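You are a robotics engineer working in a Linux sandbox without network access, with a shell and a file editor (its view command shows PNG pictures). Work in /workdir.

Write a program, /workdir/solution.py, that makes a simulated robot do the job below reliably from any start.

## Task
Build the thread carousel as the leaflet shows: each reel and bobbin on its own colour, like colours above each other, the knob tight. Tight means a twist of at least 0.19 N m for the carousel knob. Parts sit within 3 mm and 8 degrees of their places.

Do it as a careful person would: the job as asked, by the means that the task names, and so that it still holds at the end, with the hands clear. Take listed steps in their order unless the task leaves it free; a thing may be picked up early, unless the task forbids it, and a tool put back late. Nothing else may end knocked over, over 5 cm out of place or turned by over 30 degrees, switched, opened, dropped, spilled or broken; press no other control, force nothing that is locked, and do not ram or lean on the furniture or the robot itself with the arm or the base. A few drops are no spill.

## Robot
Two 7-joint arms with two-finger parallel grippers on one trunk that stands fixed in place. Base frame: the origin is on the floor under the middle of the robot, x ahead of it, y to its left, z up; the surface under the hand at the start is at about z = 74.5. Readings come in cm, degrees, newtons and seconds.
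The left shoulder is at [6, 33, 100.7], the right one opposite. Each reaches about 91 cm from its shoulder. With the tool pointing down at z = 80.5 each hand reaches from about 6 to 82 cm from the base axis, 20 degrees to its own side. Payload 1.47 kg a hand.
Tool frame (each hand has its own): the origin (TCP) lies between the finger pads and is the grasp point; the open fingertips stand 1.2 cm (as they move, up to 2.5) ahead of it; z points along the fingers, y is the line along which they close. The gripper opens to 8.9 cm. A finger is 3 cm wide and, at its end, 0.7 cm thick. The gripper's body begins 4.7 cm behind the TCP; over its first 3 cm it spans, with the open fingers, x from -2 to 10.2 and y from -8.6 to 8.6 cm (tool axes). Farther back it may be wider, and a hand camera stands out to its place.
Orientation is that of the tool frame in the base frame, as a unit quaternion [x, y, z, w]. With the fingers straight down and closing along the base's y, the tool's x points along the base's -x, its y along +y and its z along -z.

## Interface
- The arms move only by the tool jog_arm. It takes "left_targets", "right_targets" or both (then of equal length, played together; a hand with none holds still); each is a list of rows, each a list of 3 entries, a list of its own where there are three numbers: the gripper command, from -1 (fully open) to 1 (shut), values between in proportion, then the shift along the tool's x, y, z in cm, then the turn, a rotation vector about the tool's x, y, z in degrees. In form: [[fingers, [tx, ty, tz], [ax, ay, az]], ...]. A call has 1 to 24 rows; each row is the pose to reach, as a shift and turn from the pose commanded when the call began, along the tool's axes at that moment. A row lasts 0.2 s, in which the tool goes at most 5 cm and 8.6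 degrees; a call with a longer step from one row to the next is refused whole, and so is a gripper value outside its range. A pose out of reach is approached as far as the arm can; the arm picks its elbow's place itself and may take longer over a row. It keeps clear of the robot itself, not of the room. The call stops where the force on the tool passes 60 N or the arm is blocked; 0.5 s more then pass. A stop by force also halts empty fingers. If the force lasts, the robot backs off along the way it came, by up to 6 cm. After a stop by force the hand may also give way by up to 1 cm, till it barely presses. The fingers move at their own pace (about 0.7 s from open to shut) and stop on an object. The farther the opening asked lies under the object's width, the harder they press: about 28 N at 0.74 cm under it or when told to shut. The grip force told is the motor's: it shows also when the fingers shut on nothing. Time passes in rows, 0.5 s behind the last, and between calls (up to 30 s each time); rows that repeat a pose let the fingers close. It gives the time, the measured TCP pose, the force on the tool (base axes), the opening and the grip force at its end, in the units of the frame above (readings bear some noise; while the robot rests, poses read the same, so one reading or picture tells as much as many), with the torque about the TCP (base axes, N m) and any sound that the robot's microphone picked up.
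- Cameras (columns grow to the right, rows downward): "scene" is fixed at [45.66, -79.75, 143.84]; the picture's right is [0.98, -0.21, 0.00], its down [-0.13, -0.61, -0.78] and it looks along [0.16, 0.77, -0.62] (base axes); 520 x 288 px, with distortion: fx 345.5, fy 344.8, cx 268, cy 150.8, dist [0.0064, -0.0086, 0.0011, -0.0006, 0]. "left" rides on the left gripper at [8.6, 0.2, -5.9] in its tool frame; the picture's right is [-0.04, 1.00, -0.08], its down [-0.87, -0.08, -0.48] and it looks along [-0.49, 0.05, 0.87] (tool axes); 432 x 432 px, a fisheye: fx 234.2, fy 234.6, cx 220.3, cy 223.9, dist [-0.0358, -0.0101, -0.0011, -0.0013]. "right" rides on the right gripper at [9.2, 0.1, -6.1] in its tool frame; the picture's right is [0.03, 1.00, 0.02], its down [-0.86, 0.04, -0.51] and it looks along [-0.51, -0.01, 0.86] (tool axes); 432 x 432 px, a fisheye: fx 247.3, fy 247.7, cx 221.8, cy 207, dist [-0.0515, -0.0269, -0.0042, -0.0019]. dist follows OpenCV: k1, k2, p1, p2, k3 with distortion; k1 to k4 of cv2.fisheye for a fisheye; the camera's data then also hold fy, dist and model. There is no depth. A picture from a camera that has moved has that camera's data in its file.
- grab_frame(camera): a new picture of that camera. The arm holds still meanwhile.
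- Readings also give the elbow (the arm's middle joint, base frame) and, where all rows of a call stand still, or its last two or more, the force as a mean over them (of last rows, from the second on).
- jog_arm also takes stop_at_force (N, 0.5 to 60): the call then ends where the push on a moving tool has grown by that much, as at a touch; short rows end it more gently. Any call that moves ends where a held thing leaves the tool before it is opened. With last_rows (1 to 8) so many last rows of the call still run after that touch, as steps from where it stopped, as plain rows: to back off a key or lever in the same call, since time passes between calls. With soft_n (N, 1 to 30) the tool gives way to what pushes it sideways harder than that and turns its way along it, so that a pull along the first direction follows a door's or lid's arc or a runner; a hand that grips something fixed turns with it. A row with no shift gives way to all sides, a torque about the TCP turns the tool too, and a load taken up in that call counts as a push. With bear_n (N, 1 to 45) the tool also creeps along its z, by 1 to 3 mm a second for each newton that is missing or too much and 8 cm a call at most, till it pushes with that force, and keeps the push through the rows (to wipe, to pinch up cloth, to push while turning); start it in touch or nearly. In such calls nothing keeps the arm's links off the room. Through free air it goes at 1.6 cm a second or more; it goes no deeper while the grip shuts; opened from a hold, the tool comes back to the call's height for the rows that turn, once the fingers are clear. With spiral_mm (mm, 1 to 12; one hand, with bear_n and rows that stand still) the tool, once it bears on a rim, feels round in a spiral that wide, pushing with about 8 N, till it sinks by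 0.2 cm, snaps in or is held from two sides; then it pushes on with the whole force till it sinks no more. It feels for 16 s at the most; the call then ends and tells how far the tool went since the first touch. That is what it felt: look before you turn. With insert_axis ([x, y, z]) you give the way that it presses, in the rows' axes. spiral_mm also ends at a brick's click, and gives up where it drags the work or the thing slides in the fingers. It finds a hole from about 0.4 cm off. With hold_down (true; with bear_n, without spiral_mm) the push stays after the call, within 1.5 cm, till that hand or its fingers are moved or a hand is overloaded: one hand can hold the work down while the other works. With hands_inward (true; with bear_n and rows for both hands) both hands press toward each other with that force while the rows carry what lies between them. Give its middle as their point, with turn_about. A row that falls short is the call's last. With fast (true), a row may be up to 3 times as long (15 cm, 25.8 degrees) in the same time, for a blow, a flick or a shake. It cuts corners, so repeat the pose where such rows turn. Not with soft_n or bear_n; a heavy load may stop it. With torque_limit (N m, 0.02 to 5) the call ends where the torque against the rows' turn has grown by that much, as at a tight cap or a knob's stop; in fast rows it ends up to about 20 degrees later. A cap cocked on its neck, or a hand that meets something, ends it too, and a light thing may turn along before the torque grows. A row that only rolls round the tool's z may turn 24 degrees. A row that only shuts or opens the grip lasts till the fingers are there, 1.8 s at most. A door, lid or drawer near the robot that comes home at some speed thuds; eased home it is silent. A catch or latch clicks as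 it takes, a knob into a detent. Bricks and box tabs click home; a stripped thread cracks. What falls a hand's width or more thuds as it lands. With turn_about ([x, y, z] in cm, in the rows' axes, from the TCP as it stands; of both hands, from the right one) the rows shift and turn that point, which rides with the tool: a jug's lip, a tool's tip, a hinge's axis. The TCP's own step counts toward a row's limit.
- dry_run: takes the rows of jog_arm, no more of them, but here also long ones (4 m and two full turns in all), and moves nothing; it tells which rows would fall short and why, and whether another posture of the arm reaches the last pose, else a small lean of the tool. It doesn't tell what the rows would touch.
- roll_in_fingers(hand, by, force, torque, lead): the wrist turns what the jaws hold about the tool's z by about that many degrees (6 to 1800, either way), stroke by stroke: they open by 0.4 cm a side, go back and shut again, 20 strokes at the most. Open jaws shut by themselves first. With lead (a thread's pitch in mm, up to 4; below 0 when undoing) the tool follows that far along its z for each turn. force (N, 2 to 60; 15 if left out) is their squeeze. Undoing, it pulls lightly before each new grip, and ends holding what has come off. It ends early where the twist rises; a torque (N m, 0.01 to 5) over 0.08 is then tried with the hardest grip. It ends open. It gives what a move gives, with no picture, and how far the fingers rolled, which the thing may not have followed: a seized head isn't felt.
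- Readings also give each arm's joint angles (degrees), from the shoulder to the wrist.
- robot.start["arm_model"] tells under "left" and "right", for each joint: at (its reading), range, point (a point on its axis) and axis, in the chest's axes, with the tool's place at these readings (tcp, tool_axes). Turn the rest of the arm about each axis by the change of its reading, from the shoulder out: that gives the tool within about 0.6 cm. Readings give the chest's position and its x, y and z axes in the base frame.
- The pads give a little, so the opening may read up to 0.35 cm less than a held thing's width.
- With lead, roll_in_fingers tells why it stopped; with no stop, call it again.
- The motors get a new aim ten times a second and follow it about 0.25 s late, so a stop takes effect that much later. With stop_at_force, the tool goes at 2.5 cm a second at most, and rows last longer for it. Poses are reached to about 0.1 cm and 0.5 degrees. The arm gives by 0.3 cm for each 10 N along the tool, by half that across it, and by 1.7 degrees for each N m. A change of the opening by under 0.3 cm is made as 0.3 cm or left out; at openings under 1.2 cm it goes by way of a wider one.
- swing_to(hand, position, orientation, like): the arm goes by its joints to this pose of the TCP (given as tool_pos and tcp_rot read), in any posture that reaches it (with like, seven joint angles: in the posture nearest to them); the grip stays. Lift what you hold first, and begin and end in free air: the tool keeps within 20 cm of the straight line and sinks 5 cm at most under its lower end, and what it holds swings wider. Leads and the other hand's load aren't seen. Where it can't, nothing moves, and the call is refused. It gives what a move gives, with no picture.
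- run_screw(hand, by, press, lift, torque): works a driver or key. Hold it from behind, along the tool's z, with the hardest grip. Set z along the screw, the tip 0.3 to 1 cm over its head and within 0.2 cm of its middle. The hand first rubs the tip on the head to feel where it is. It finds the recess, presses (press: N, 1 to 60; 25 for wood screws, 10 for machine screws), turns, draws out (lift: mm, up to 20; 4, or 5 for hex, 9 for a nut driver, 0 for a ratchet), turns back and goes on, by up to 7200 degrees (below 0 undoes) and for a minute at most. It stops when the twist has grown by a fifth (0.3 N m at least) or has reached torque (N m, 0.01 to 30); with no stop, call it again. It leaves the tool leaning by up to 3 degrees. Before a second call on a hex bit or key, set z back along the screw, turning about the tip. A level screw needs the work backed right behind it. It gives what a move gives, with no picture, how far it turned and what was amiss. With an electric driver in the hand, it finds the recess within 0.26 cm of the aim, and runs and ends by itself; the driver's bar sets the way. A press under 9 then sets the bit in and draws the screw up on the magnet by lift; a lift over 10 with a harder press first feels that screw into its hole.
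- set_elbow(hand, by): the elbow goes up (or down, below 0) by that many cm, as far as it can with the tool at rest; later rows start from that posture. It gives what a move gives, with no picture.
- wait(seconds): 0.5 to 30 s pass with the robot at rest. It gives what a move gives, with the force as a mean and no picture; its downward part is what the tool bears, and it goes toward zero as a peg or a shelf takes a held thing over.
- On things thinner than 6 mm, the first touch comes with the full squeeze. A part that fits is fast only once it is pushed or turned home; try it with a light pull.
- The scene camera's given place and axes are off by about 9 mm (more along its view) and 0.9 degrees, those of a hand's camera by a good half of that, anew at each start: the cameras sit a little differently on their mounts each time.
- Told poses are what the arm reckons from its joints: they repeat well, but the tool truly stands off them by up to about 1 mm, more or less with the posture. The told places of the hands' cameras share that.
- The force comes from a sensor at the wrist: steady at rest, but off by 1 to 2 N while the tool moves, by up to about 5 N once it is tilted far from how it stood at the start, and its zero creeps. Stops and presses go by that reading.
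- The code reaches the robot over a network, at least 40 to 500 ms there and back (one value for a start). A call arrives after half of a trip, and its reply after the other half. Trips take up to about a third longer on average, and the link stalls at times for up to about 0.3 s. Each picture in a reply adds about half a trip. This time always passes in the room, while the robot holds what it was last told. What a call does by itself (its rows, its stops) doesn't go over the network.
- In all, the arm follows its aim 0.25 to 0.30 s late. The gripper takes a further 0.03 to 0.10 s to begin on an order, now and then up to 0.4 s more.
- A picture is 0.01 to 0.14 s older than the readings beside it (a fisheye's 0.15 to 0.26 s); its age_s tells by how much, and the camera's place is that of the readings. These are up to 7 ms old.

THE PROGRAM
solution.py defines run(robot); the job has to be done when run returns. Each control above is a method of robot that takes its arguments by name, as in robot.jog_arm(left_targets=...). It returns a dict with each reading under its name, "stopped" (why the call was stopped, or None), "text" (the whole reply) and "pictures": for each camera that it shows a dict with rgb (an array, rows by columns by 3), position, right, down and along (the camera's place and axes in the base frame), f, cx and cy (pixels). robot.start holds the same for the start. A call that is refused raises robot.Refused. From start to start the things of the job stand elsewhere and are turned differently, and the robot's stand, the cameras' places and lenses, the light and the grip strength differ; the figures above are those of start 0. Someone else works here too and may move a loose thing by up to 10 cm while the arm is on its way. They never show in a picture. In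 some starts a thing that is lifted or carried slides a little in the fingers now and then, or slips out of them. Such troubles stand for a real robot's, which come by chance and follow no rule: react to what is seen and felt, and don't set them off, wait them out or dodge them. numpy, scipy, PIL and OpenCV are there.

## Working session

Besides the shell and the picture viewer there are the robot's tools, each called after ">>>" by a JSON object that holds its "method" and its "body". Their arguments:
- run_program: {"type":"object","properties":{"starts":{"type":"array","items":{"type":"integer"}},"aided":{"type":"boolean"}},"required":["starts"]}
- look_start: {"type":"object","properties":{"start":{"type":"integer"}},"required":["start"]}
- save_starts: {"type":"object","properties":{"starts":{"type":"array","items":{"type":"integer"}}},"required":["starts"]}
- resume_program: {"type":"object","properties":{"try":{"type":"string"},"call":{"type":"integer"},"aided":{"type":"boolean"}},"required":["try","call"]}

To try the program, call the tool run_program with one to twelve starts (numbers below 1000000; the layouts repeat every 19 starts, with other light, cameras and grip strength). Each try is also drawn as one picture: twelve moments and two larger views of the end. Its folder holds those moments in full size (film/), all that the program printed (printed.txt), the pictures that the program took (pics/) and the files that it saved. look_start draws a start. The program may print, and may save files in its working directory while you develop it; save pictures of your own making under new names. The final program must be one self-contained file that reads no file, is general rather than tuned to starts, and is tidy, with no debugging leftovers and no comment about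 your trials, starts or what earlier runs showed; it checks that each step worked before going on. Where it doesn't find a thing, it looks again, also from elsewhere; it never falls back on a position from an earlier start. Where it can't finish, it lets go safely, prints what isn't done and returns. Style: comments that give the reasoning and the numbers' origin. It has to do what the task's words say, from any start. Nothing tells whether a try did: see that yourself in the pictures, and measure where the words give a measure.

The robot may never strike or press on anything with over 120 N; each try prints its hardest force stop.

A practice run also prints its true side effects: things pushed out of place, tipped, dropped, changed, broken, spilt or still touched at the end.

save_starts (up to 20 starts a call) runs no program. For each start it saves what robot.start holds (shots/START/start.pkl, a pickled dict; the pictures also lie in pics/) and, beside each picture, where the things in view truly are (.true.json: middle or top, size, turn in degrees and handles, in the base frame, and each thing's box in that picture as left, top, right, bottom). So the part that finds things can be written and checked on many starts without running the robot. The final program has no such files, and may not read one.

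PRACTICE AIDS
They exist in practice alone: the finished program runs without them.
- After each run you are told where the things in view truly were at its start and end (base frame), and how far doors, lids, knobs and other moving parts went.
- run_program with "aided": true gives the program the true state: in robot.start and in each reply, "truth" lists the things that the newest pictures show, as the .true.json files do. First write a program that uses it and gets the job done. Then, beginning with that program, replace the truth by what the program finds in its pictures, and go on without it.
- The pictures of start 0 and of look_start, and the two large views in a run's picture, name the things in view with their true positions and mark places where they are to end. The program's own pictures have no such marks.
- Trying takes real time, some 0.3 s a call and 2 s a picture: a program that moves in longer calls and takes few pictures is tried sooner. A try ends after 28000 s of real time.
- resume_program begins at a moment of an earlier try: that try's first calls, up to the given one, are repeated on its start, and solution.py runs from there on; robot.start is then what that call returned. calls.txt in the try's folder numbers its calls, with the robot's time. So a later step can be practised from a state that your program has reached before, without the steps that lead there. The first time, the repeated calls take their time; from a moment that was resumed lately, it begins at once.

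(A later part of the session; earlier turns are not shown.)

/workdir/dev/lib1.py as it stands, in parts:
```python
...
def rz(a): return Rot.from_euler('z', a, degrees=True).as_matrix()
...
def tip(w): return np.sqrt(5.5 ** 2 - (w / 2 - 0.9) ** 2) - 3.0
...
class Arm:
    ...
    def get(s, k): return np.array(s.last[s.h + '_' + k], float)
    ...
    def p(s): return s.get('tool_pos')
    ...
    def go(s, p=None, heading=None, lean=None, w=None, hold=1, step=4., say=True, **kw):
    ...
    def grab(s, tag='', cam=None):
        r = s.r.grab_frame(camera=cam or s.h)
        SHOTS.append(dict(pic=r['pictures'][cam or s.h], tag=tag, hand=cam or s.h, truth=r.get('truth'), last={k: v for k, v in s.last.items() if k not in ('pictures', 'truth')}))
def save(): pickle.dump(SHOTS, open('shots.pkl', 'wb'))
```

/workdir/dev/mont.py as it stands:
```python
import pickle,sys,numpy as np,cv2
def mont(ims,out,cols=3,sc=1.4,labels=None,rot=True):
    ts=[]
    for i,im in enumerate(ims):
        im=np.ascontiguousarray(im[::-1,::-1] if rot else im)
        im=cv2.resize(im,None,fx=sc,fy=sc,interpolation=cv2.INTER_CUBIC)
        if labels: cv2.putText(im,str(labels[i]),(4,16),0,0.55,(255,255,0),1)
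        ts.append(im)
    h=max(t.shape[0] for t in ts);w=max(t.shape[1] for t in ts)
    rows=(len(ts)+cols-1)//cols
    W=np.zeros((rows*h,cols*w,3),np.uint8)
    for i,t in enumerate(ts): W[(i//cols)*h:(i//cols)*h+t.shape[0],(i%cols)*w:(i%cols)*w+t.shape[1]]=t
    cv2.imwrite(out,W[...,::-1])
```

View /workdir/view/a.png

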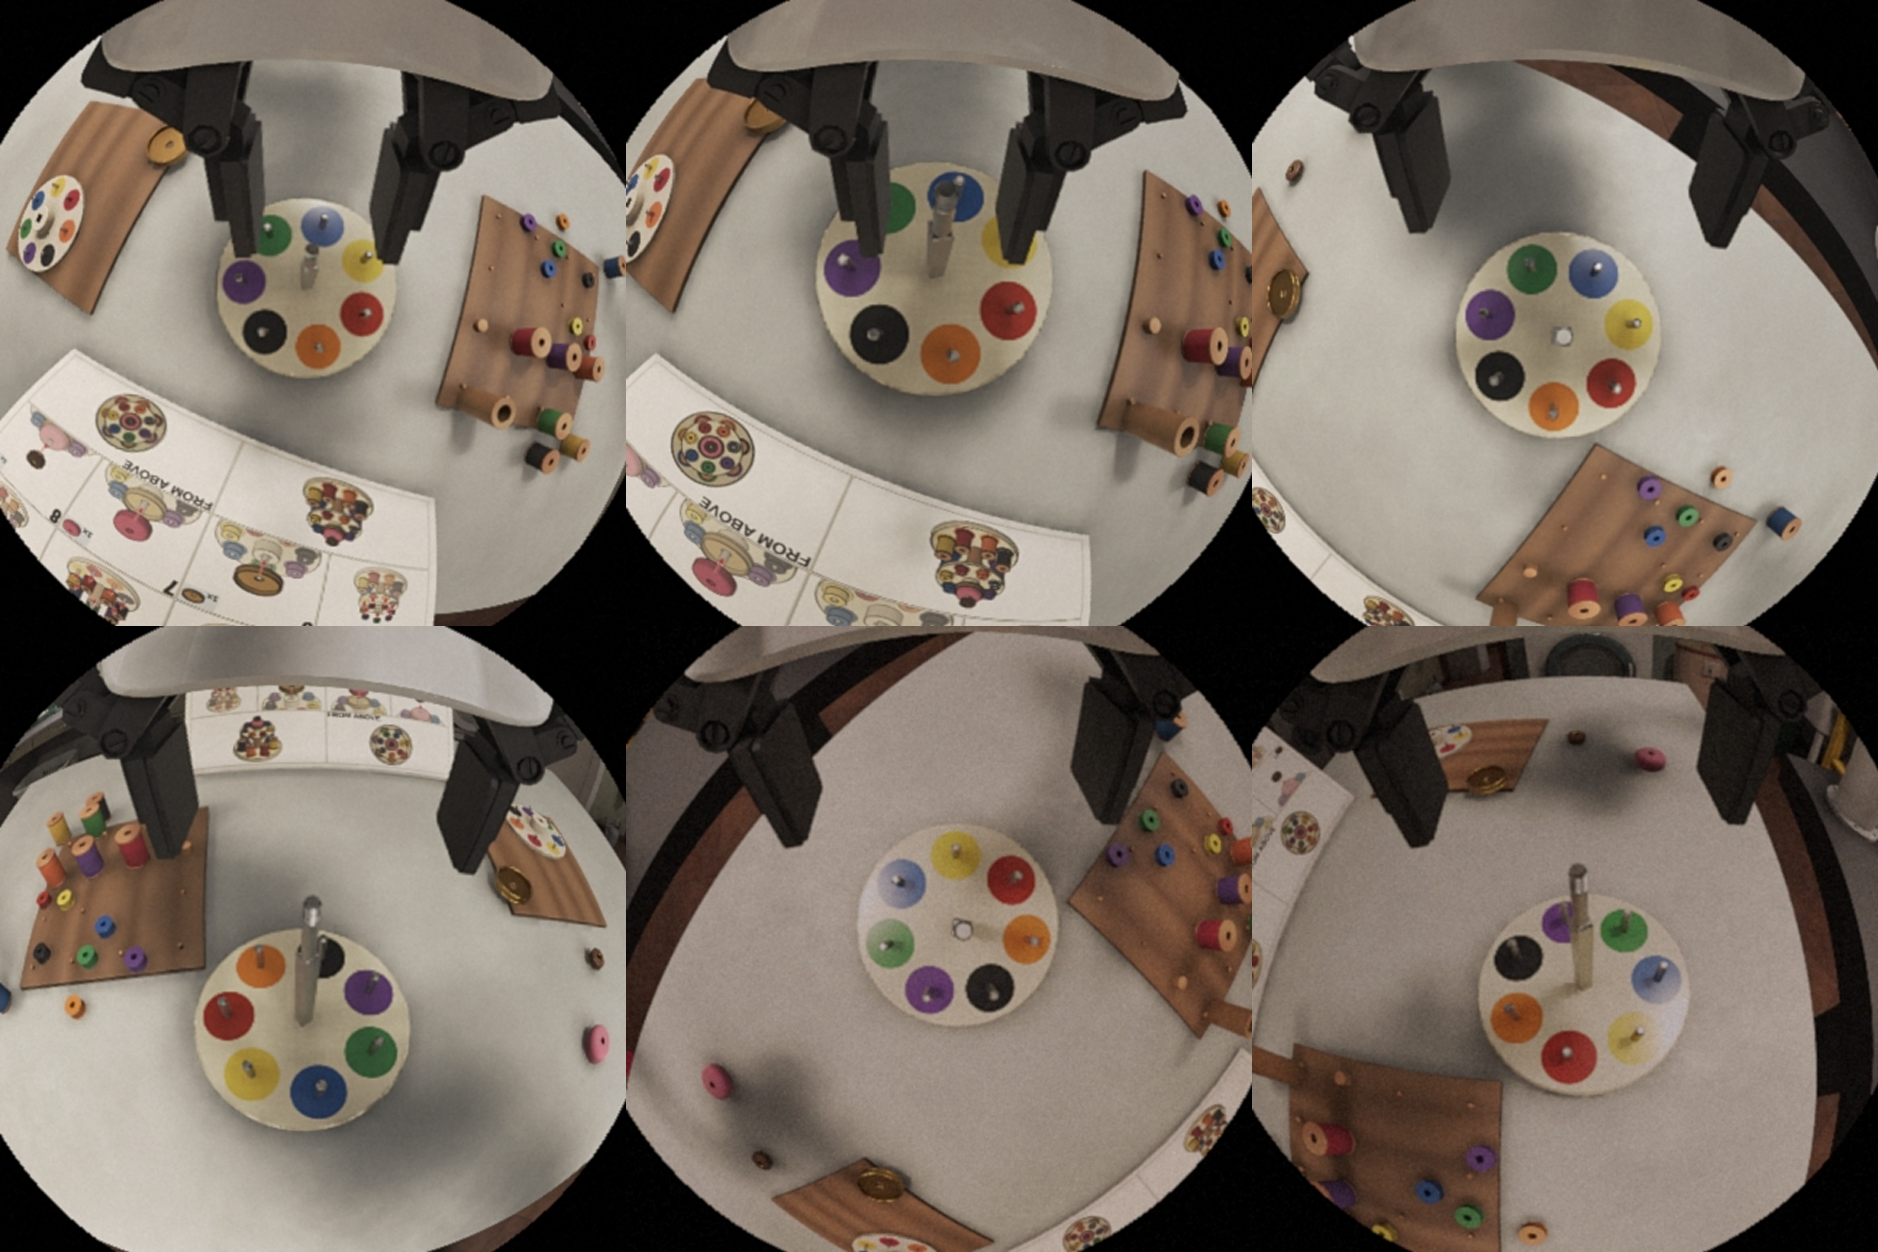

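View /workdir/view/b.png

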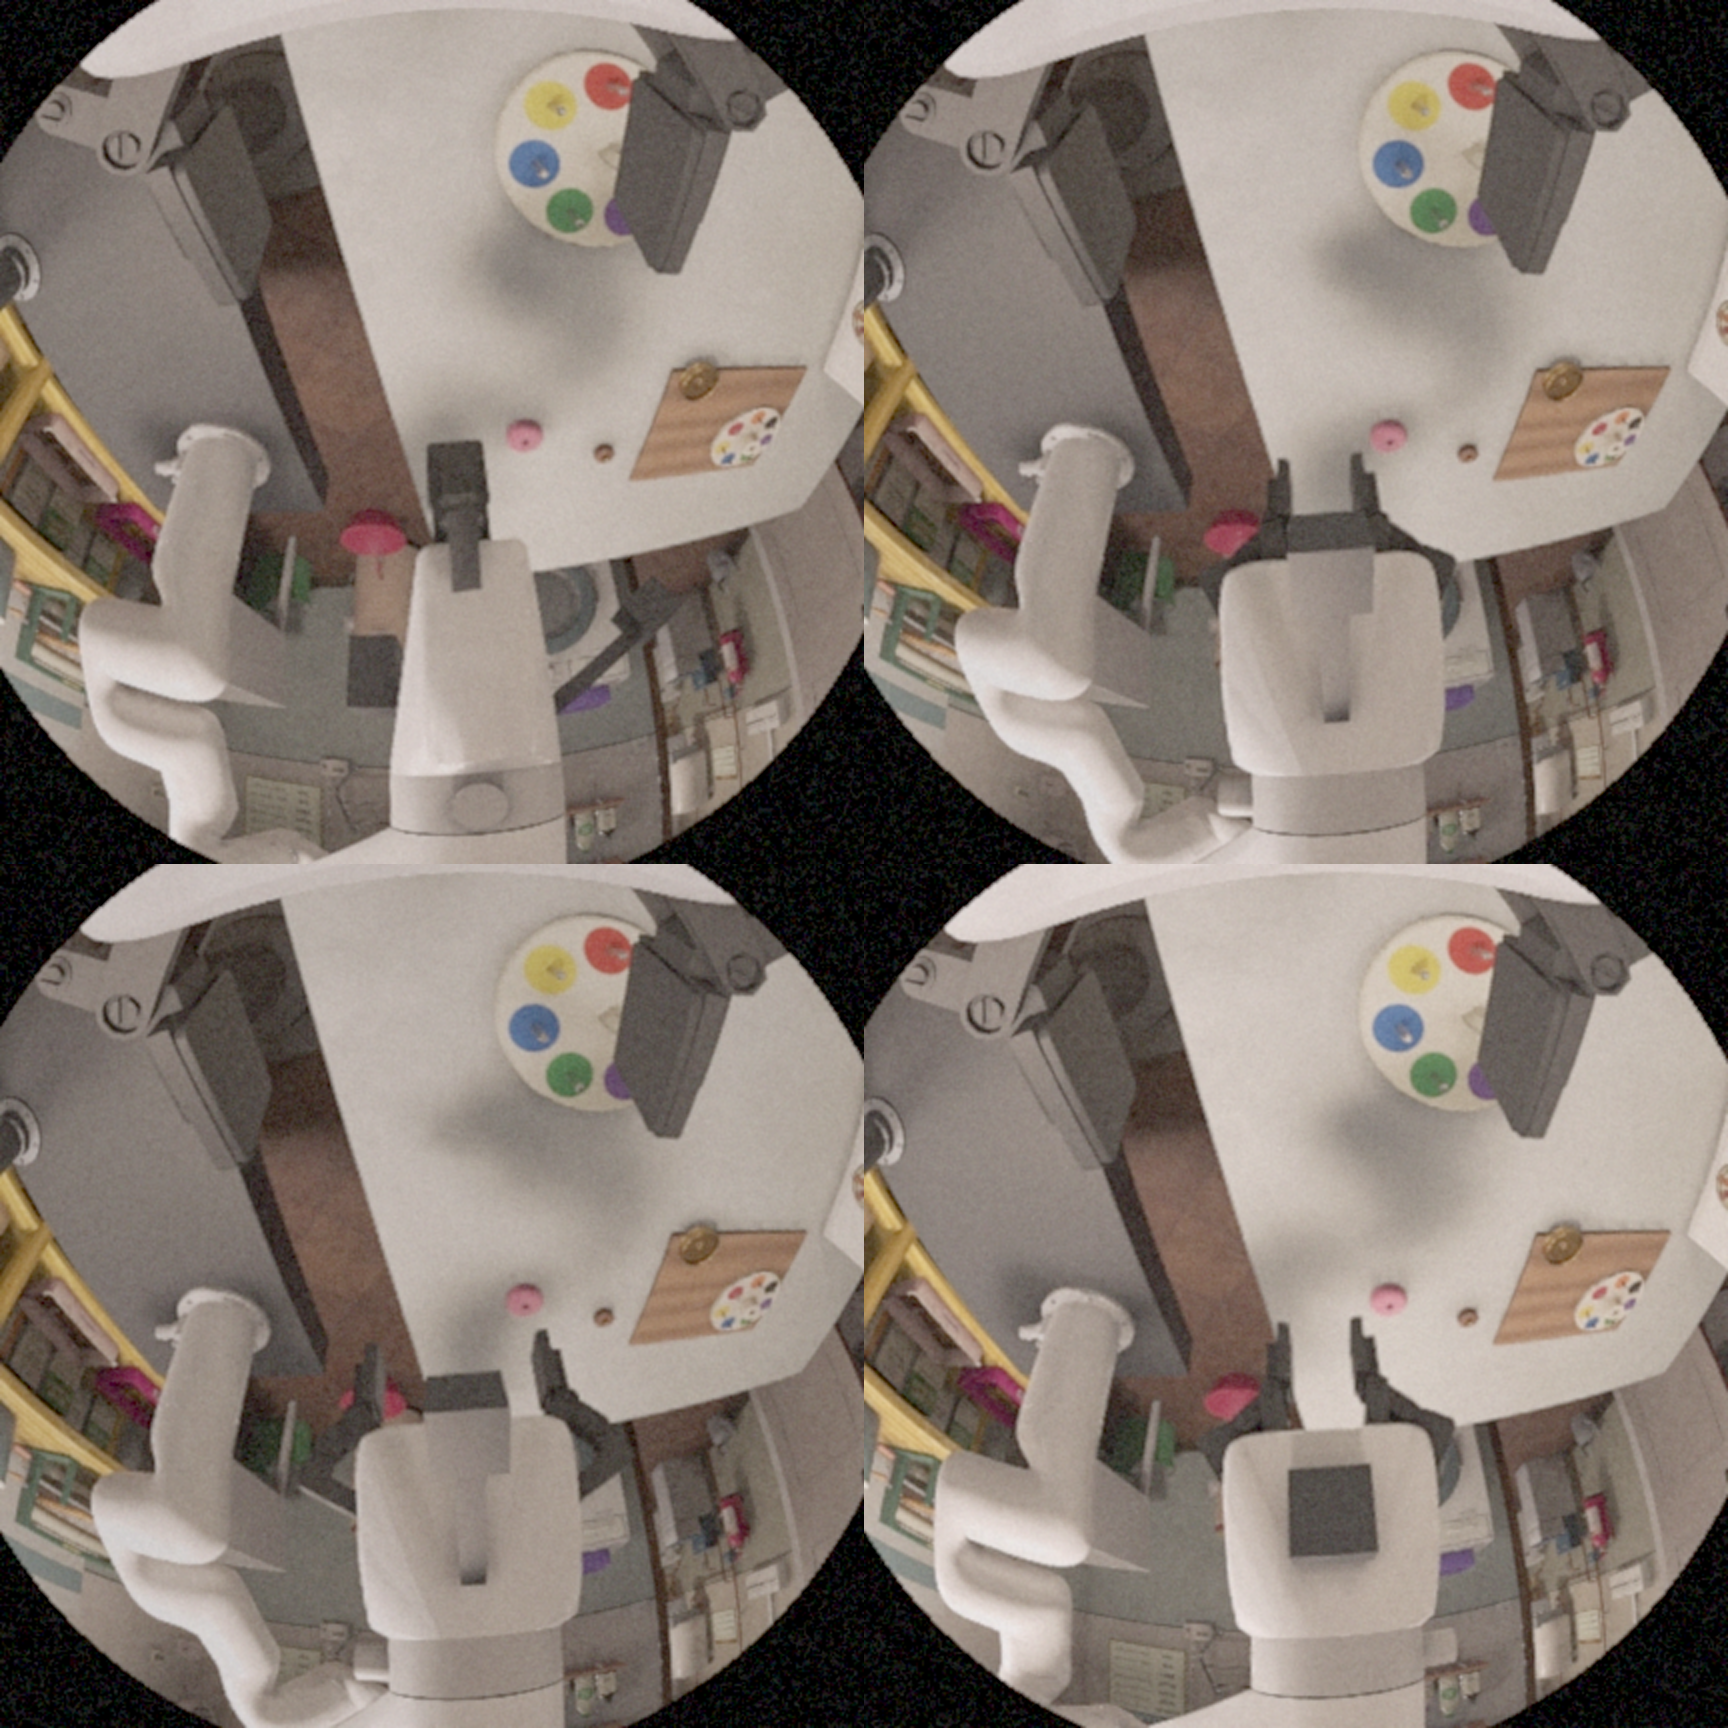

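```bash
cd /workdir; mkdir -p src; cat > dev/v0.py <<'E'
import numpy as np, cv2
from scipy.spatial.transform import Rotation as Rot
class V:
    def __init__(s,pic):
        s.rgb=pic['rgb']; s.p0=np.array(pic['position'],float)
        u,_,vt=np.linalg.svd(np.array([pic['right'],pic['down'],pic['along']]).T); s.R0=u@vt
        s.f=np.array([pic['f'],pic['fy']]); s.c=np.array([pic['cx'],pic['cy']]); s.k=pic['dist']; s.set(np.zeros(6))
    def set(s,m):
        s.p=s.p0+s.R0@m[:3]; s.R=s.R0@Rot.from_rotvec(m[3:]).as_matrix()
    def project(s,P):
        q=(np.asarray(P)-s.p)@s.R; r=np.hypot(q[...,0],q[...,1])+1e-9; t=np.arctan2(r,q[...,2]); t2=t*t; k=s.k
        d=t*(1+t2*(k[0]+t2*(k[1]+t2*(k[2]+t2*k[3]))))
        return q[...,:2]*(d/r)[...,None]*s.f+s.c
    def plane(s,o,a,b,ra,rb,res,interp=cv2.INTER_CUBIC):
        A,B=np.meshgrid(np.arange(*ra,res),np.arange(*rb,res))
        uv=s.project(o+A[...,None]*a+B[...,None]*b).astype(np.float32)
        return cv2.remap(s.rgb,uv[...,0],uv[...,1],interp)
def grid(im,ra,rb,res,step=1,lab=2):
    im=np.ascontiguousarray(im); o=im.copy()
    for x in np.arange(np.ceil(ra[0]),ra[1],step):
        u=int(round((x-ra[0])/res)); cv2.line(o,(u,0),(u,im.shape[0]),(0,255,255),1)
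    for y in np.arange(np.ceil(rb[0]),rb[1],step):
        u=int(round((y-rb[0])/res)); cv2.line(o,(0,u),(im.shape[1],u),(0,255,255),1)
    im=cv2.addWeighted(im,.78,o,.22,0)
    for x in np.arange(np.ceil(ra[0]),ra[1],lab): cv2.putText(im,'%g'%x,(int((x-ra[0])/res),12),0,.4,(255,255,0),1)
    for y in np.arange(np.ceil(rb[0]),rb[1],lab): cv2.putText(im,'%g'%y,(0,int((y-rb[0])/res)),0,.4,(255,255,0),1)
    return im
E
python3 - <<'E'
import sys; sys.path.insert(0,'/workdir/dev')
from mont import *; from v0 import *
S=pickle.load(open('/workdir/runs/004_start0/shots.pkl','rb'))
out=[]
for i,ax in ((19,0),(22,1)):
    s=S[i]; v=V(s['pic']); p=np.array(s['last']['right_tool_pos']); R=Rot.from_quat(s['last']['right_tcp_rot']).as_matrix()
    ra=(-9,14) if ax==0 else (-9,9); rb=(-20,4)
    im=v.plane(p,R[:,ax],R[:,2],ra,rb,0.028); im=(255*(im/255.)**0.55).astype(np.uint8)
    out.append(grid(im,ra,rb,0.028))
cv2.imwrite('/workdir/view/a.png',np.hstack(out)[...,::-1])
# camera mounts over the starts
for s in range(20):
    d=pickle.load(open(f'/workdir/shots/{s}/start.pkl','rb')); line=''
    for h in ('left','right'):
        R=Rot.from_quat(d[h+'_tcp_rot']).as_matrix(); p=np.array(d[h+'_tool_pos']); c=d['pictures'][h]
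        line+=f" | {p.round(0)} j7 {d[h+'_joint angles'][6]:.0f} {(R.T@(c['position']-p)).round(1)} {(R.T@c['along']).round(2)} f{c['f']:.0f} m{c['rgb'][100:300,100:330].mean():.0f}"
    print(s,d['chest position'][2],line, d['left_tcp_rot']==d['right_tcp_rot']==[0,1,0,0])
E
```

```text
0 100.68  | [ 40.  24. 107.] j7 -147 [ 8.7  0.  -5.7] [-0.49  0.04  0.87] f234 m118 | [ 45. -12.  99.] j7 -151 [ 9.2 -0.  -6.1] [-0.51 -0.01  0.86] f247 m141 True
1 100.71  | [ 41.  22. 109.] j7 -144 [ 8.7  0.4 -5.8] [-0.57 -0.05  0.82] f238 m172 | [ 44. -15. 106.] j7 -147 [ 8.7 -0.8 -6.2] [-0.58 -0.04  0.81] f248 m144 False
2 100.71  | [46. 18. 99.] j7 -149 [ 9.2 -0.2 -6.3] [-0.48 -0.01  0.88] f242 m114 | [ 43. -17. 105.] j7 -146 [ 8.8 -0.2 -6. ] [-0.59  0.07  0.81] f236 m110 False
3 100.72  | [47. 25. 99.] j7 -140 [ 9.   0.3 -5.6] [-0.58 -0.03  0.81] f232 m145 | [ 43. -18. 106.] j7 -146 [ 8.4 -0.2 -5.8] [-0.48 -0.02  0.88] f226 m155 False
4 100.7  | [ 41.  22. 103.] j7 -143 [ 9.3 -0.  -6. ] [-0.54 -0.06  0.84] f250 m146 | [ 44. -15. 105.] j7 -147 [ 9.   0.4 -6.4] [-0.46 -0.01  0.89] f229 m142 False
5 100.71  | [ 43.  38. 104.] j7 158 [ 8.7  0.2 -5.6] [-0.45 -0.01  0.89] f238 m148 | [ 38.  -9. 107.] j7 -141 [ 9.4  0.2 -6. ] [-0.59  0.02  0.81] f244 m134 False
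6 100.71  | [ 39.  24. 105.] j7 -153 [ 8.4 -0.8 -5.7] [-0.57 -0.02  0.82] f251 m128 | [ 51. -10. 100.] j7 -151 [ 8.9 -0.2 -6.2] [-0.52 -0.01  0.85] f247 m115 False
7 100.71  | [ 41.  21. 107.] j7 -143 [ 8.8 -0.1 -6.2] [-0.49 -0.06  0.87] f231 m130 | [ 44. -15. 100.] j7 -147 [ 8.7 -0.3 -6. ] [-0.56 -0.01  0.83] f249 m139 False
8 100.71  | [ 46.  44. 107.] j7 150 [ 8.6  0.5 -5.8] [-0.59  0.05  0.81] f243 m112 | [ 39.  -4. 110.] j7 -140 [ 9.5  0.3 -6.2] [-0.44  0.07  0.89] f256 m132 False
9 100.69  | [ 42.  19. 101.] j7 -143 [ 8.6  0.4 -6. ] [-0.51  0.04  0.86] f246 m143 | [ 37. -13. 109.] j7 -140 [ 9.2  0.3 -6.5] [-0.56  0.01  0.83] f232 m149 True
10 100.71  | [ 38.  27. 109.] j7 -160 [ 9.5 -0.3 -6. ] [-0.59  0.03  0.81] f245 m126 | [ 45.  -9. 104.] j7 -149 [ 8.6 -0.5 -5.9] [-0.49  0.01  0.87] f244 m137 False
11 100.69  | [ 47.  38. 106.] j7 -150 [ 8.8  0.1 -5.8] [-0.58  0.02  0.82] f235 m122 | [ 39.  -3. 105.] j7 -138 [ 9.7 -0.2 -6.4] [-0.44  0.06  0.89] f244 m157 False
12 100.68  | [ 42.  19. 102.] j7 -129 [ 9.3 -0.3 -5.8] [-0.51  0.02  0.86] f250 m135 | [ 45. -12.  99.] j7 -151 [ 9.  -0.7 -6.4] [-0.5  -0.04  0.86] f243 m123 False
13 100.72  | [ 43.  27. 101.] j7 -146 [ 9.5  0.2 -6.1] [-0.53  0.01  0.85] f234 m120 | [ 37. -12. 108.] j7 -141 [ 8.8  0.1 -6.3] [-0.59  0.03  0.81] f254 m114 False
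14 100.7  | [ 35.  61. 109.] j7 138 [ 9.2  0.2 -5.6] [-0.56  0.02  0.83] f249 m101 | [ 43. -17. 107.] j7 -147 [ 9.3 -0.7 -5.9] [-0.54  0.02  0.84] f235 m140 False
15 100.69  | [ 38.  26. 111.] j7 -156 [ 9.1 -0.8 -6. ] [-0.53 -0.06  0.85] f234 m114 | [ 46.  -6. 102.] j7 -146 [ 9.1 -0.4 -6.4] [-0.47  0.06  0.88] f242 m122 False
16 100.7  | [ 42.  18. 108.] j7 -131 [ 8.8  0.3 -5.9] [-0.56  0.06  0.83] f247 m177 | [ 45. -10. 105.] j7 -150 [ 9.3 -0.1 -5.9] [-0.47  0.06  0.88] f239 m175 False
17 100.69  | [ 42.  19. 105.] j7 -144 [ 9.  -0.6 -5.8] [-0.56  0.05  0.83] f249 m130 | [ 37. -13. 108.] j7 -140 [ 8.9 -0.4 -5.8] [-0.52  0.02  0.86] f252 m138 True
18 100.69  | [ 40.  22. 109.] j7 -158 [ 8.6  0.3 -5.7] [-0.55  0.03  0.84] f229 m114 | [ 38.  -9. 107.] j7 -141 [ 9.5 -0.6 -6.3] [-0.59  0.02  0.81] f226 m104 False
19 100.7  | [ 46.  20. 101.] j7 -148 [ 9.2 -0.3 -5.6] [-0.55  0.03  0.84] f251 m96 | [ 44. -14. 102.] j7 -149 [ 9.   0.3 -5.9] [-0.56  0.01  0.83] f252 m107 False
```

View /workdir/view/a.png

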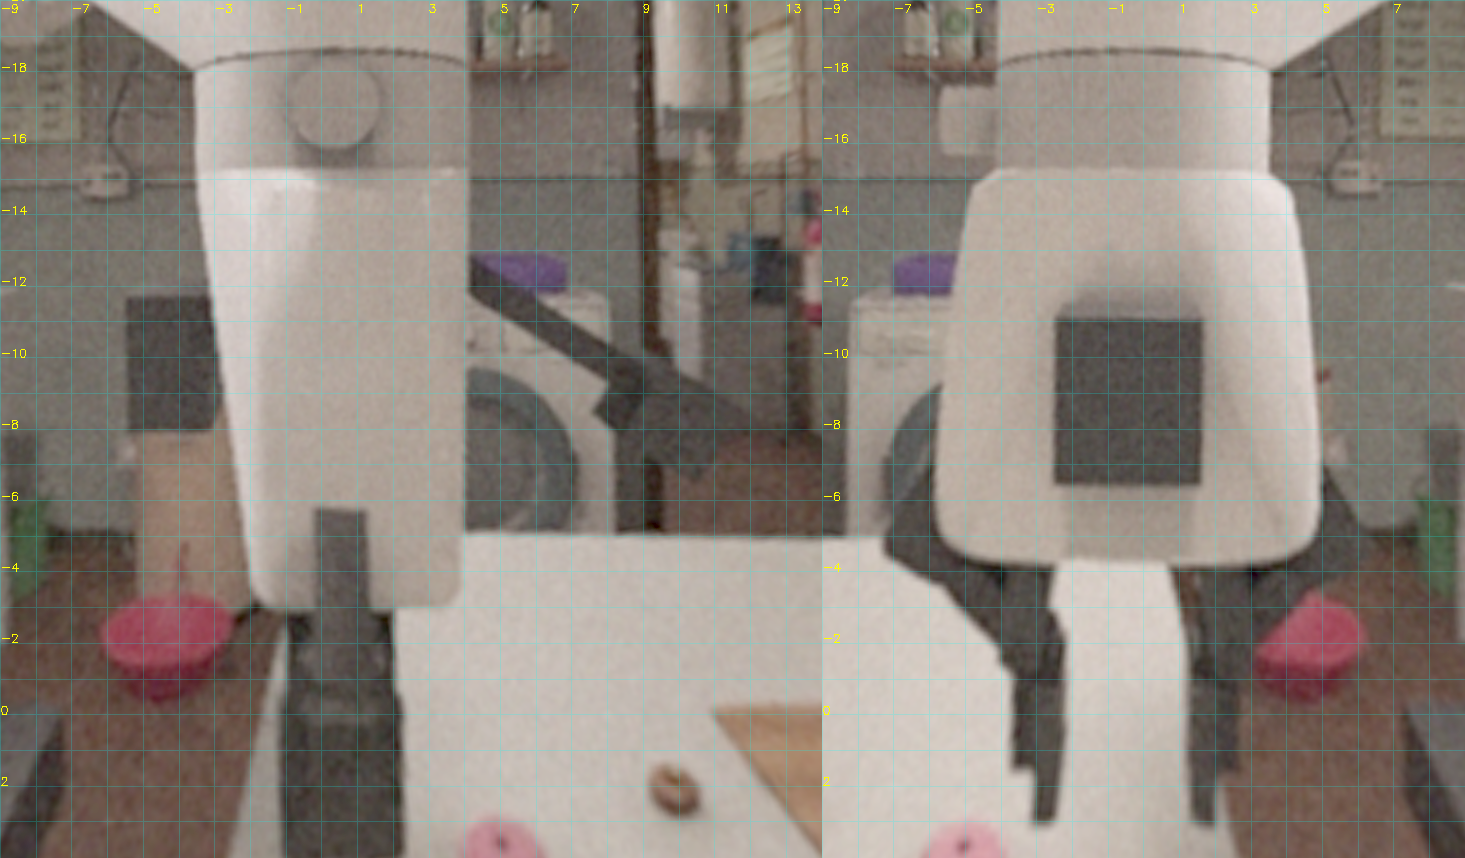

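```bash
cd /workdir; cat > dev/t_base.py <<'E'
import sys,json; sys.path.insert(0,'/workdir/dev')
from mont import *; from v0 import *
from scipy.optimize import least_squares
S=pickle.load(open('/workdir/runs/004_start0/shots.pkl','rb'))
def edges(v,P,T,L):
    u=v.project(P); t=v.project(P+0.01*T)-u; t/=np.linalg.norm(t,axis=1,keepdims=True); n=t[:,::-1]*[1,-1]
    s=np.arange(-L-1,L+1.01,0.25)
    uv=(u[:,None]+s[None,:,None]*n[:,None]).astype(np.float32)
    im=cv2.GaussianBlur(v.rgb.astype(np.float32),(0,0),0.7)
    pr=cv2.remap(im,uv[...,0],uv[...,1],cv2.INTER_CUBIC)
    g=np.linalg.norm(pr[:,8:]-pr[:,:-8],axis=2); s=s[4:-4]
    k=g.argmax(1); ok=(k>0)&(k<len(s)-1); k=np.clip(k,1,len(s)-2); i=np.arange(len(k))
    a,b,c=g[i,k-1],g[i,k],g[i,k+1]; d=s[k]+0.25*0.5*(a-c)/np.minimum(a-2*b+c,-1e-6)
    return u+d[:,None]*n,n,ok&(b>15)
a=np.arange(32)*2*np.pi/32; C=np.c_[np.cos(a),np.sin(a),0*a]; TT=np.tile(np.c_[-np.sin(a),np.cos(a),0*a],(7,1))
def model(q):
    b=q[3]+np.arange(7)*2*np.pi/7
    return (q[:3]+q[4]*np.c_[np.cos(b),np.sin(b),0*b][:,None]+q[5]*C).reshape(-1,3)
res={}
for hand,idx in (('right',range(5,12)),('left',range(12,19))):
    vs=[V(S[i]['pic']) for i in idx]; obs=[]
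    for v in vs:
        best=None
        im=v.plane(np.array([48.1,.1,76]),np.array([1.,0,0]),np.array([0,1.,0]),(-10,10),(-10,10),.1)
        cs=cv2.HoughCircles(im.min(2),cv2.HOUGH_GRADIENT,1,30,param1=40,param2=12,minRadius=15,maxRadius=22)[0]
        xy=cs[:,:2]*.1-10; xy=xy[abs(np.linalg.norm(xy,axis=1)-5.6)<1.3][:7]
        c=np.linalg.lstsq(np.c_[2*xy,np.ones(len(xy))],(xy**2).sum(1),rcond=None)[0][:2]
        z=(xy-c)@[1,1j]; q=np.array([48.1+c[0],.1+c[1],76,np.angle((z**7).sum())/7%(2*np.pi/7),abs(z).mean(),1.85])
        for L in (4,3,2,1.5):
            u,n,ok=edges(v,model(q),TT,L)
            def f(x):
                v.set(np.r_[0,0,0,x[6:8],0]); qq=x[:6].copy(); qq[2]=76
                return ((v.project(model(qq))-u)*n).sum(1)[ok]
            r=least_squares(f,np.r_[q,0,0],loss='cauchy',f_scale=.3); q=r.x[:6]; q[2]=76; e=f(r.x)
        print(hand,q.round(3),ok.sum(),'mad',(1.48*np.median(abs(e))).round(3)); obs.append((u,n,ok))
    def g(x,w=None):
        out=[]
        for k,(v,(u,n,ok)) in enumerate(zip(vs,obs)):
            v.set(x[6:12]); d=x[12+6*k:18+6*k] if len(x)>12 else np.zeros(6)
            v.p=v.p+d[:3]; v.R=Rot.from_rotvec(d[3:]).as_matrix()@v.R
            out.append(((v.project(model(x[:6]))-u)*n).sum(1)[ok]/.5)
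            out.append(np.r_[d[:3]/.03,d[3:]/.0007])
        return np.concatenate(out)
    r=least_squares(g,np.r_[q,np.zeros(6)],loss='soft_l1',f_scale=1)
    print('rigid',r.x[:9].round(3),np.degrees(r.x[9:12]).round(2),np.degrees(r.x[3]),'mad',.5*1.48*np.median(abs(g(r.x))))
    r=least_squares(g,np.r_[r.x,np.zeros(6*len(vs))],loss='soft_l1',f_scale=1)
    print('loose',r.x[:9].round(3),np.degrees(r.x[9:12]).round(2),'mad',.5*1.48*np.median(abs(g(r.x))))
    print('sd',np.sqrt(np.diag(np.linalg.inv(r.jac.T@r.jac)))[:12].round(4))
    print((r.x[12:].reshape(-1,6)*[1,1,1,57.3,57.3,57.3]).round(3)); res[hand]=r.x[:12]
pickle.dump(res,open('/workdir/dev/cal0.pkl','wb'))
E
python3 dev/t_base.py
```

```text
right [47.875  0.559 76.     0.634  5.553  1.956] 224 mad 0.165
right [4.7478e+01 1.1000e-02 7.6000e+01 6.3400e-01 5.5530e+00 1.9560e+00] 219 mad 0.157
right [47.951 -0.452 76.     0.636  5.533  1.953] 215 mad 0.178
right [48.497  0.351 76.     0.635  5.545  1.951] 221 mad 0.181
right [48.544 -0.171 76.     0.634  5.529  1.945] 210 mad 0.161
right [47.757  0.44  76.     0.634  5.555  1.956] 221 mad 0.168
right [47.773  0.597 76.     0.633  5.566  1.956] 205 mad 0.167
rigid [ 4.8052e+01  3.2000e-02  7.6035e+01  6.3400e-01  5.6460e+00  1.9880e+00
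  4.7000e-01  2.5700e-01 -4.8700e-01] [-0.26 -0.31  0.03] 36.334360326293 mad 0.17351390277661874
loose [ 4.8055e+01  3.7000e-02  7.6017e+01  6.3300e-01  5.6570e+00  1.9920e+00
  5.2000e-01  2.1400e-01 -5.2200e-01] [-0.35 -0.41  0.05] mad 0.1613058588131417
sd [0.0158 0.0157 0.1163 0.0062 0.052  0.0184 0.0627 0.0639 0.189  0.002
 0.0028 0.0058]
[[ 0.004  0.007  0.001  0.006 -0.004 -0.002]
 [-0.    -0.    -0.018  0.002  0.002  0.001]
 [ 0.007  0.004  0.015  0.006 -0.012 -0.017]
 [-0.011  0.003  0.004  0.002  0.009 -0.003]
 [ 0.    -0.017  0.048 -0.002 -0.004  0.001]
 [-0.007  0.003 -0.034  0.007  0.001  0.006]
 [ 0.008 -0.002 -0.007  0.001 -0.009  0.012]]
left [4.8471e+01 2.5000e-02 7.6000e+01 6.3400e-01 5.6440e+00 1.9800e+00] 224 mad 0.183
left [48.205  0.432 76.     0.634  5.634  1.979] 203 mad 0.192
left [47.844  0.258 76.     0.635  5.612  1.968] 207 mad 0.202
left [48.314 -0.299 76.     0.634  5.634  1.974] 224 mad 0.17
left [47.841 -0.248 76.     0.635  5.617  1.965] 214 mad 0.194
left [4.8407e+01 3.2000e-02 7.6000e+01 6.3300e-01 5.6190e+00 1.9700e+00] 218 mad 0.175
left [48.37   0.133 76.     0.633  5.628  1.964] 223 mad 0.188
rigid [ 4.8045e+01 -1.1000e-02  7.6094e+01  6.3900e-01  5.5730e+00  1.9530e+00
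  3.1700e-01  2.2800e-01  2.5500e-01] [ 0.19  0.56 -0.35] 36.63912685862996 mad 0.19250284929531025
loose [ 4.8048e+01 -1.0000e-02  7.6076e+01  6.3600e-01  5.5830e+00  1.9570e+00
  2.4900e-01  2.3200e-01  2.2100e-01] [ 0.18  0.68 -0.13] mad 0.18176687962713708
sd [0.0156 0.0157 0.1104 0.0063 0.0486 0.0171 0.0608 0.0627 0.1702 0.0022
 0.0027 0.006 ]
[[-0.    -0.012 -0.002 -0.009 -0.001 -0.001]
 [-0.002 -0.012 -0.006 -0.007 -0.     0.002]
 [ 0.005  0.002 -0.003  0.006 -0.008  0.01 ]
 [-0.003  0.002  0.013  0.004 -0.001 -0.011]
 [-0.008 -0.004  0.008  0.001  0.    -0.029]
 [-0.001  0.008 -0.007  0.007 -0.004  0.02 ]
 [ 0.009  0.016 -0.002  0.016 -0.009  0.002]]
```

```bash
cd /workdir; python3 - <<'E'
import sys; sys.path.insert(0,'/workdir/dev')
from mont import *; from v0 import *
cal=pickle.load(open('/workdir/dev/cal0.pkl','rb'))
S3=pickle.load(open('/workdir/runs/003_start0/shots.pkl','rb'))
S4=pickle.load(open('/workdir/runs/004_start0/shots.pkl','rb'))
def mk(p,h):
    v=V(p); v.set(cal[h][6:12]); return v
def side(v,c,ra,rb,res):
    d=np.array([c[0],c[1],0])-v.p*[1,1,0]; d/=np.linalg.norm(d); a=np.array([d[1],-d[0],0])
    return grid(v.plane(np.array([c[0],c[1],74.5]),a,np.array([0,0,-1.]),ra,rb,res),ra,rb,res,1,1)
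def top(v,c,z,r,res): return grid(v.plane(np.array([c[0],c[1],z]),np.array([1.,0,0]),np.array([0,1.,0]),(-r,r),(-r,r),res),(-r,r),(-r,r),res,1,1)
R3=lambda i: mk(S3[i]['pictures']['right'],'right')
ims=[side(R3(6),(71.2,-4.5),(-9,9),(-16,2),.03),side(mk(S4[7]['pic'],'right'),(48.05,0.02),(-9,9),(-16,2),.03),
 top(R3(7),(76.9,-36.1),75.9,7.5,.025),top(R3(7),(61.3,-24),76.2,4.5,.015),top(R3(6),(52,-34),76.5,3,.01),top(R3(6),(42,-30.7),76.5,3,.01)]
mont(ims,'/workdir/view/a.png',3,1,rot=False)
E
```

```text
(no output)
```

View /workdir/view/a.png

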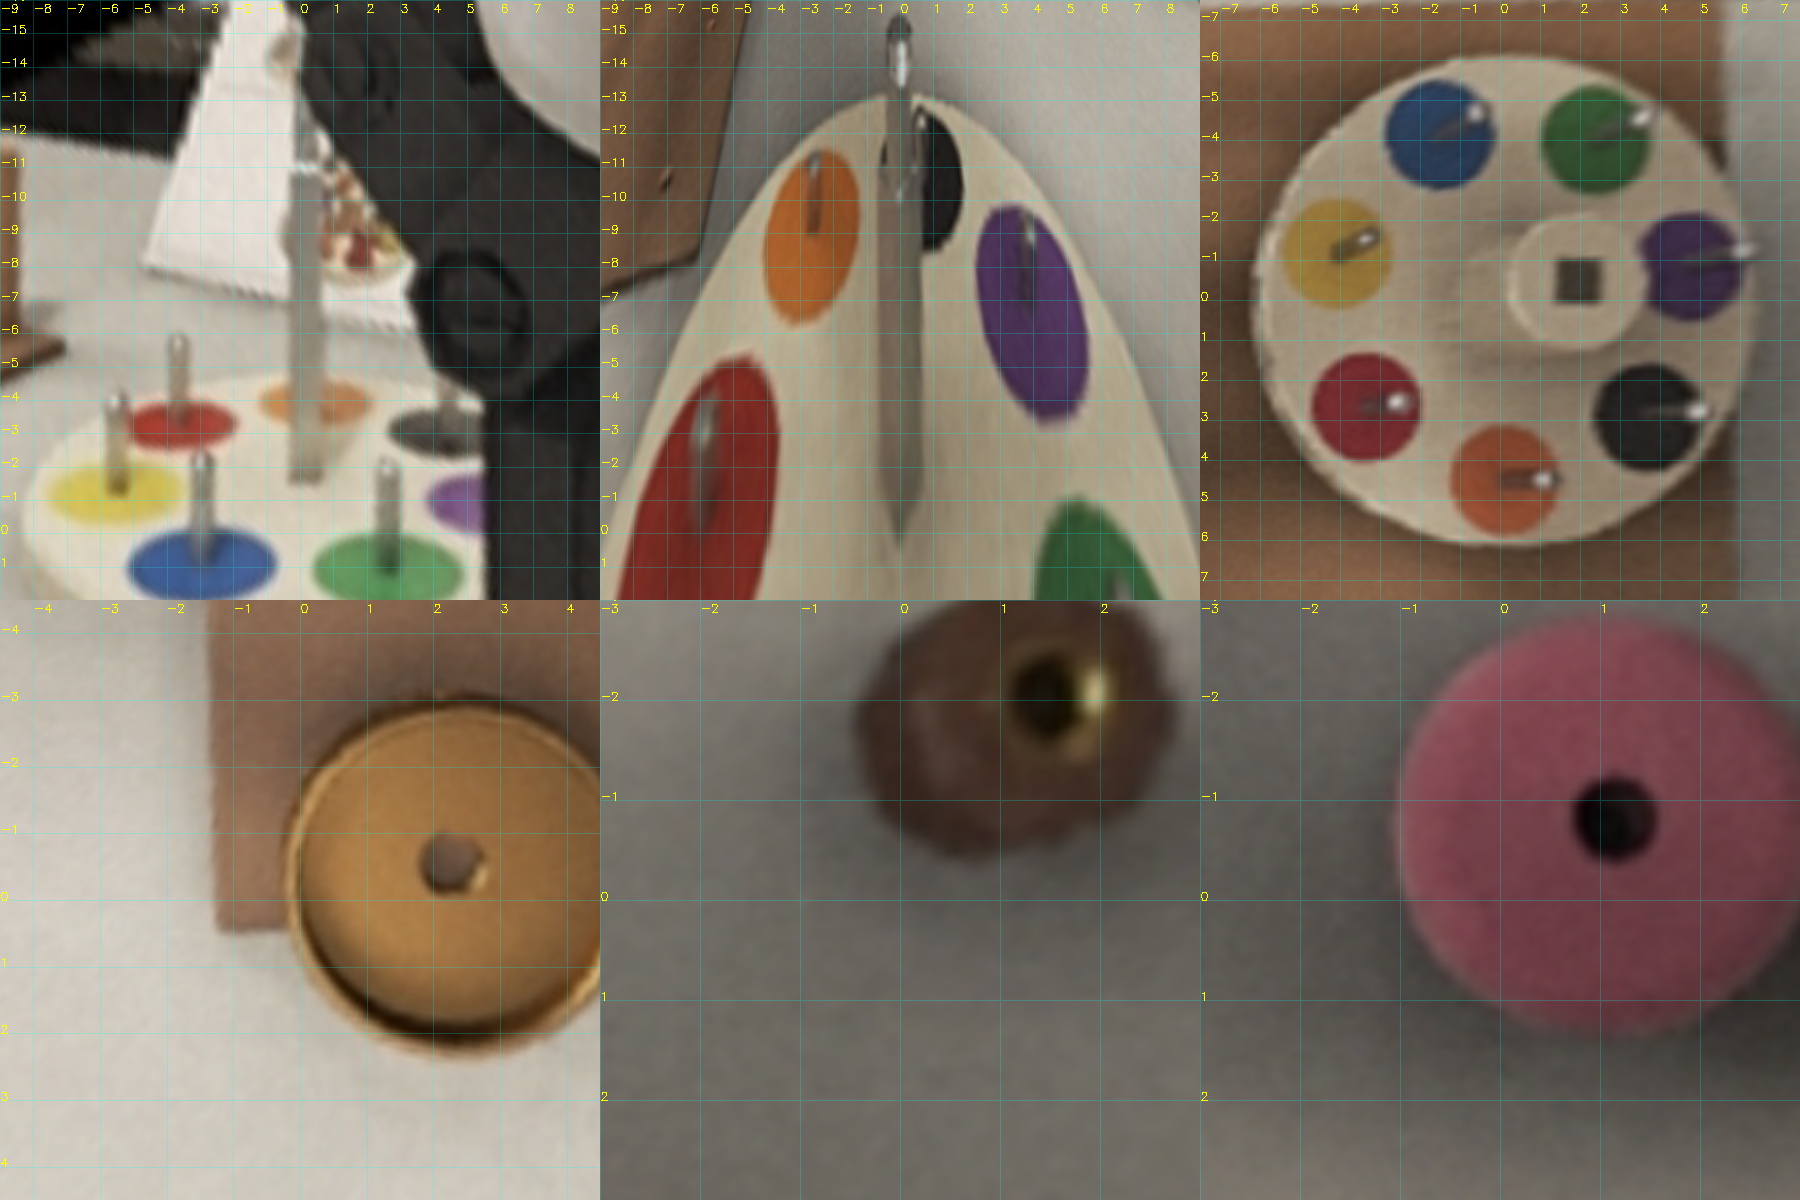

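```bash
cd /workdir; python3 - <<'E'
import sys; sys.path.insert(0,'/workdir/dev')
from mont import *; from v0 import *
from scipy.optimize import least_squares
exec(open('/workdir/dev/t_base.py').read().split('a=np.arange(32)')[0])
cal=pickle.load(open('/workdir/dev/cal0.pkl','rb'))
S3=pickle.load(open('/workdir/runs/003_start0/shots.pkl','rb'))
def mk(p,h):
    v=V(p); v.set(cal[h][6:12]); return v
R3=lambda i: mk(S3[i]['pictures']['right'],'right')
a=np.arange(32)*2*np.pi/32; C=np.c_[np.cos(a),np.sin(a),0*a]; T=np.c_[-np.sin(a),np.cos(a),0*a]
def fit(name,q,vs):
    q=np.array(q,float)
    for L in (5,4,3,2,1.5):
        obs=[edges(v,q[:3]+q[3]*C,T,L) for v in vs]
        f=lambda x:np.concatenate([((v.project(x[:3]+x[3]*C)-u)*n).sum(1)[ok] for v,(u,n,ok) in zip(vs,obs)])
        r=least_squares(f,q,loss='cauchy',f_scale=.2*L); q=r.x
    print(name,q.round(3),np.median(abs(f(q))).round(2))
fit('knob hole',[53.45,-36.05,76.5,.4],[R3(5),R3(6)])
fit('cushion hole',[43.15,-31.5,76.5,.42],[R3(5),R3(6)])
fit('dish rim',[63.7,-24.3,76.2,2.6],[R3(5),R3(6),R3(7)])
fit('dish hole',[63.55,-24.5,75.6,.45],[R3(5),R3(6),R3(7)])
fit('hub',[76.9,-36.1,77.8,1.5],[R3(5),R3(7)])
E
```

```text
knob hole [ 53.588 -36.163  76.301   0.35 ] 0.2
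cushion hole [ 43.118 -31.499  76.722   0.412] 0.17
dish rim [ 63.612 -24.48   76.25    2.482] 0.38
dish hole [ 63.445 -24.512  75.84    0.323] 0.31
hub [ 70.284 -34.144  84.69    0.926] 0.24
```

```bash
cd /workdir; grep -n " 49.0 s" runs/004_start0/calls.txt; cat > dev/e3.py <<'E'
def run(robot):
    L, R = Arm(robot, 'left'), Arm(robot, 'right')
    B = np.array([48.05, 0.02]); yaw = 36.4
    def pick(A, xy, top, h, w, heading, depth, squeeze=None):
        z = top - depth + tip(w)
        A.go([*xy, z + 5], heading, 0, w=w + 1.2, say=False); A.grab('hover')
        A.go([*xy, z], heading, 0, stop_at_force=4); A.go([*xy, z], heading, 0, say=False); A.grab('at')
        A.go([*xy, z], heading, 0, w=0 if squeeze is None else w - squeeze, hold=2); A.grab('shut')
        off = A.p[2] - (top - h)
        A.go([xy[0] - 0.5, xy[1], z + 5], heading, 0)
        return off
    def tries(A, xy, entry, seat, off, heading, offs):
        A.go([*A.p[:2] * 0.8, max(A.p[2], 91 + off)], say=False)
        A.go([*xy, 91 + off], heading, 0, say=False)
        A.go([*xy, entry + 0.4 + off], heading, 0, say=False)
        for d in offs:
            q = xy + (rz(heading) @ [d, 0, 0])[:2]
            A.go([*q, entry + 0.4 + off], heading, 0, say=False); A.go([*q, entry + 0.4 + off], heading, 0); A.grab('over')
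            A.go([*q, seat - 0.3 + off], heading, 0, step=0.2, stop_at_force=5, say=False)
            print('  offset', d, 'bottom', round(A.p[2] - off, 2), 'side', np.round(A.p[:2] - xy, 2), 'F', A.get('ft_force'), A.get('torque'), (A.last['stopped'] or '')[:70])
    def release(A):
        w = A.get('opening'); A.go(w=w + 0.6, hold=2); A.go(A.p + [0, 0, 2.5], say=False); A.grab('done'); A.go([*A.p[:2], 96], say=False)
    def show(w=None):
        R.go([*R.p[:2], 96], say=False); R.go([35, -3, 106], 0, 0, say=False); L.grab('side')
        R.go([35, -3, 111], 0, 0, say=False); L.grab('side'); R.go([40, -10, 106], say=False)
    try:
        R.go([38, -30, 100], 0, 0, say=False)
        print('SPACER'); L.go([60, 20, 98], -120, 0, say=False)
        off = pick(L, [74.1, 14.9], 82.8, 7.5, 2.7, -120, 2.5)
        tries(L, B, 89.6, 76.0, off, -120, [0.25, 0]); release(L)
        for name, xy, a, offs in (('red', [66.1, 18.4], 87.8, [0.3, 0.15, 0]),):
            print('REEL', name); L.go([*xy, 96], -120, 0, say=False)
            off = pick(L, xy, 79.65, 4.35, 2.9, -120, 1.4)
            tries(L, B + (rz(a) @ [5.61, 0, 0])[:2], 78.6, 76.0, off, a + 37, offs); release(L)
        L.go([35, 20, 100], -90, 0, say=False); L.go([35, 3, 98], -90, 90, w=8.9, say=False)
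        print('DECK'); R.go([65, -36, 92], 92, 0, say=False)
        off = pick(R, [76.9, -36.1], 77.7, 2.4, 3.1, 92, 1.2)
        R.go([60, -30, 96], say=False); R.go([35, -8, 106], 0, 0, say=False); L.grab('side'); R.go([35, -8, 112], 0, 0, say=False); L.grab('side')
        tries(R, B, 89.6, 83.5, off, 36.4, [0.15, 0]); release(R)
        R.go([38, -30, 100], 0, 0, say=False)
        print('BOBBIN'); L.go([35, 20, 100], -90, 0, say=False); L.go([60.7, 30.4, 92], -90, 0, say=False)
        off = pick(L, [53.5, 27.0], 76.4, 1.1, 2.0, -90, 0.85)
        a = yaw - 51.43
        tries(L, B + (rz(a) @ [4.4, 0, 0])[:2], 86, 84.3, off, a + 37, [0.3, 0.15, 0]); release(L)
        L.go([35, 20, 100], -90, 0, say=False); L.go([35, 3, 98], -90, 90, w=8.9, say=False)
        print('DISH'); off = pick(R, [63.6, -24.48], 76.3, 1.0, 5.1, 90, 0.75, 0.6); show()
        tries(R, B, 89.6, 85.5, off, 40, [0.15, 0]); release(R); R.go([43, -31, 96], say=False)
        print('CUSHION'); off = pick(R, [43.12, -31.5], 76.7, 2.2, 4.2, 40, 1.4, 0.5); show()
        tries(R, B, 89.6, 85.7, off, 40, [0.15, 0]); release(R); R.go([53, -36, 96], say=False)
        print('KNOB'); off = pick(R, [53.59, -36.16], 76.3, 1.8, 2.6, 40, 1.4); show()
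        tries(R, B, 89.6, 88.5, off, 40, [0])
    finally:
        save()
E
cat dev/lib1.py dev/e3.py > solution.py
```

```text
34:34 49.0 s jog_arm
```

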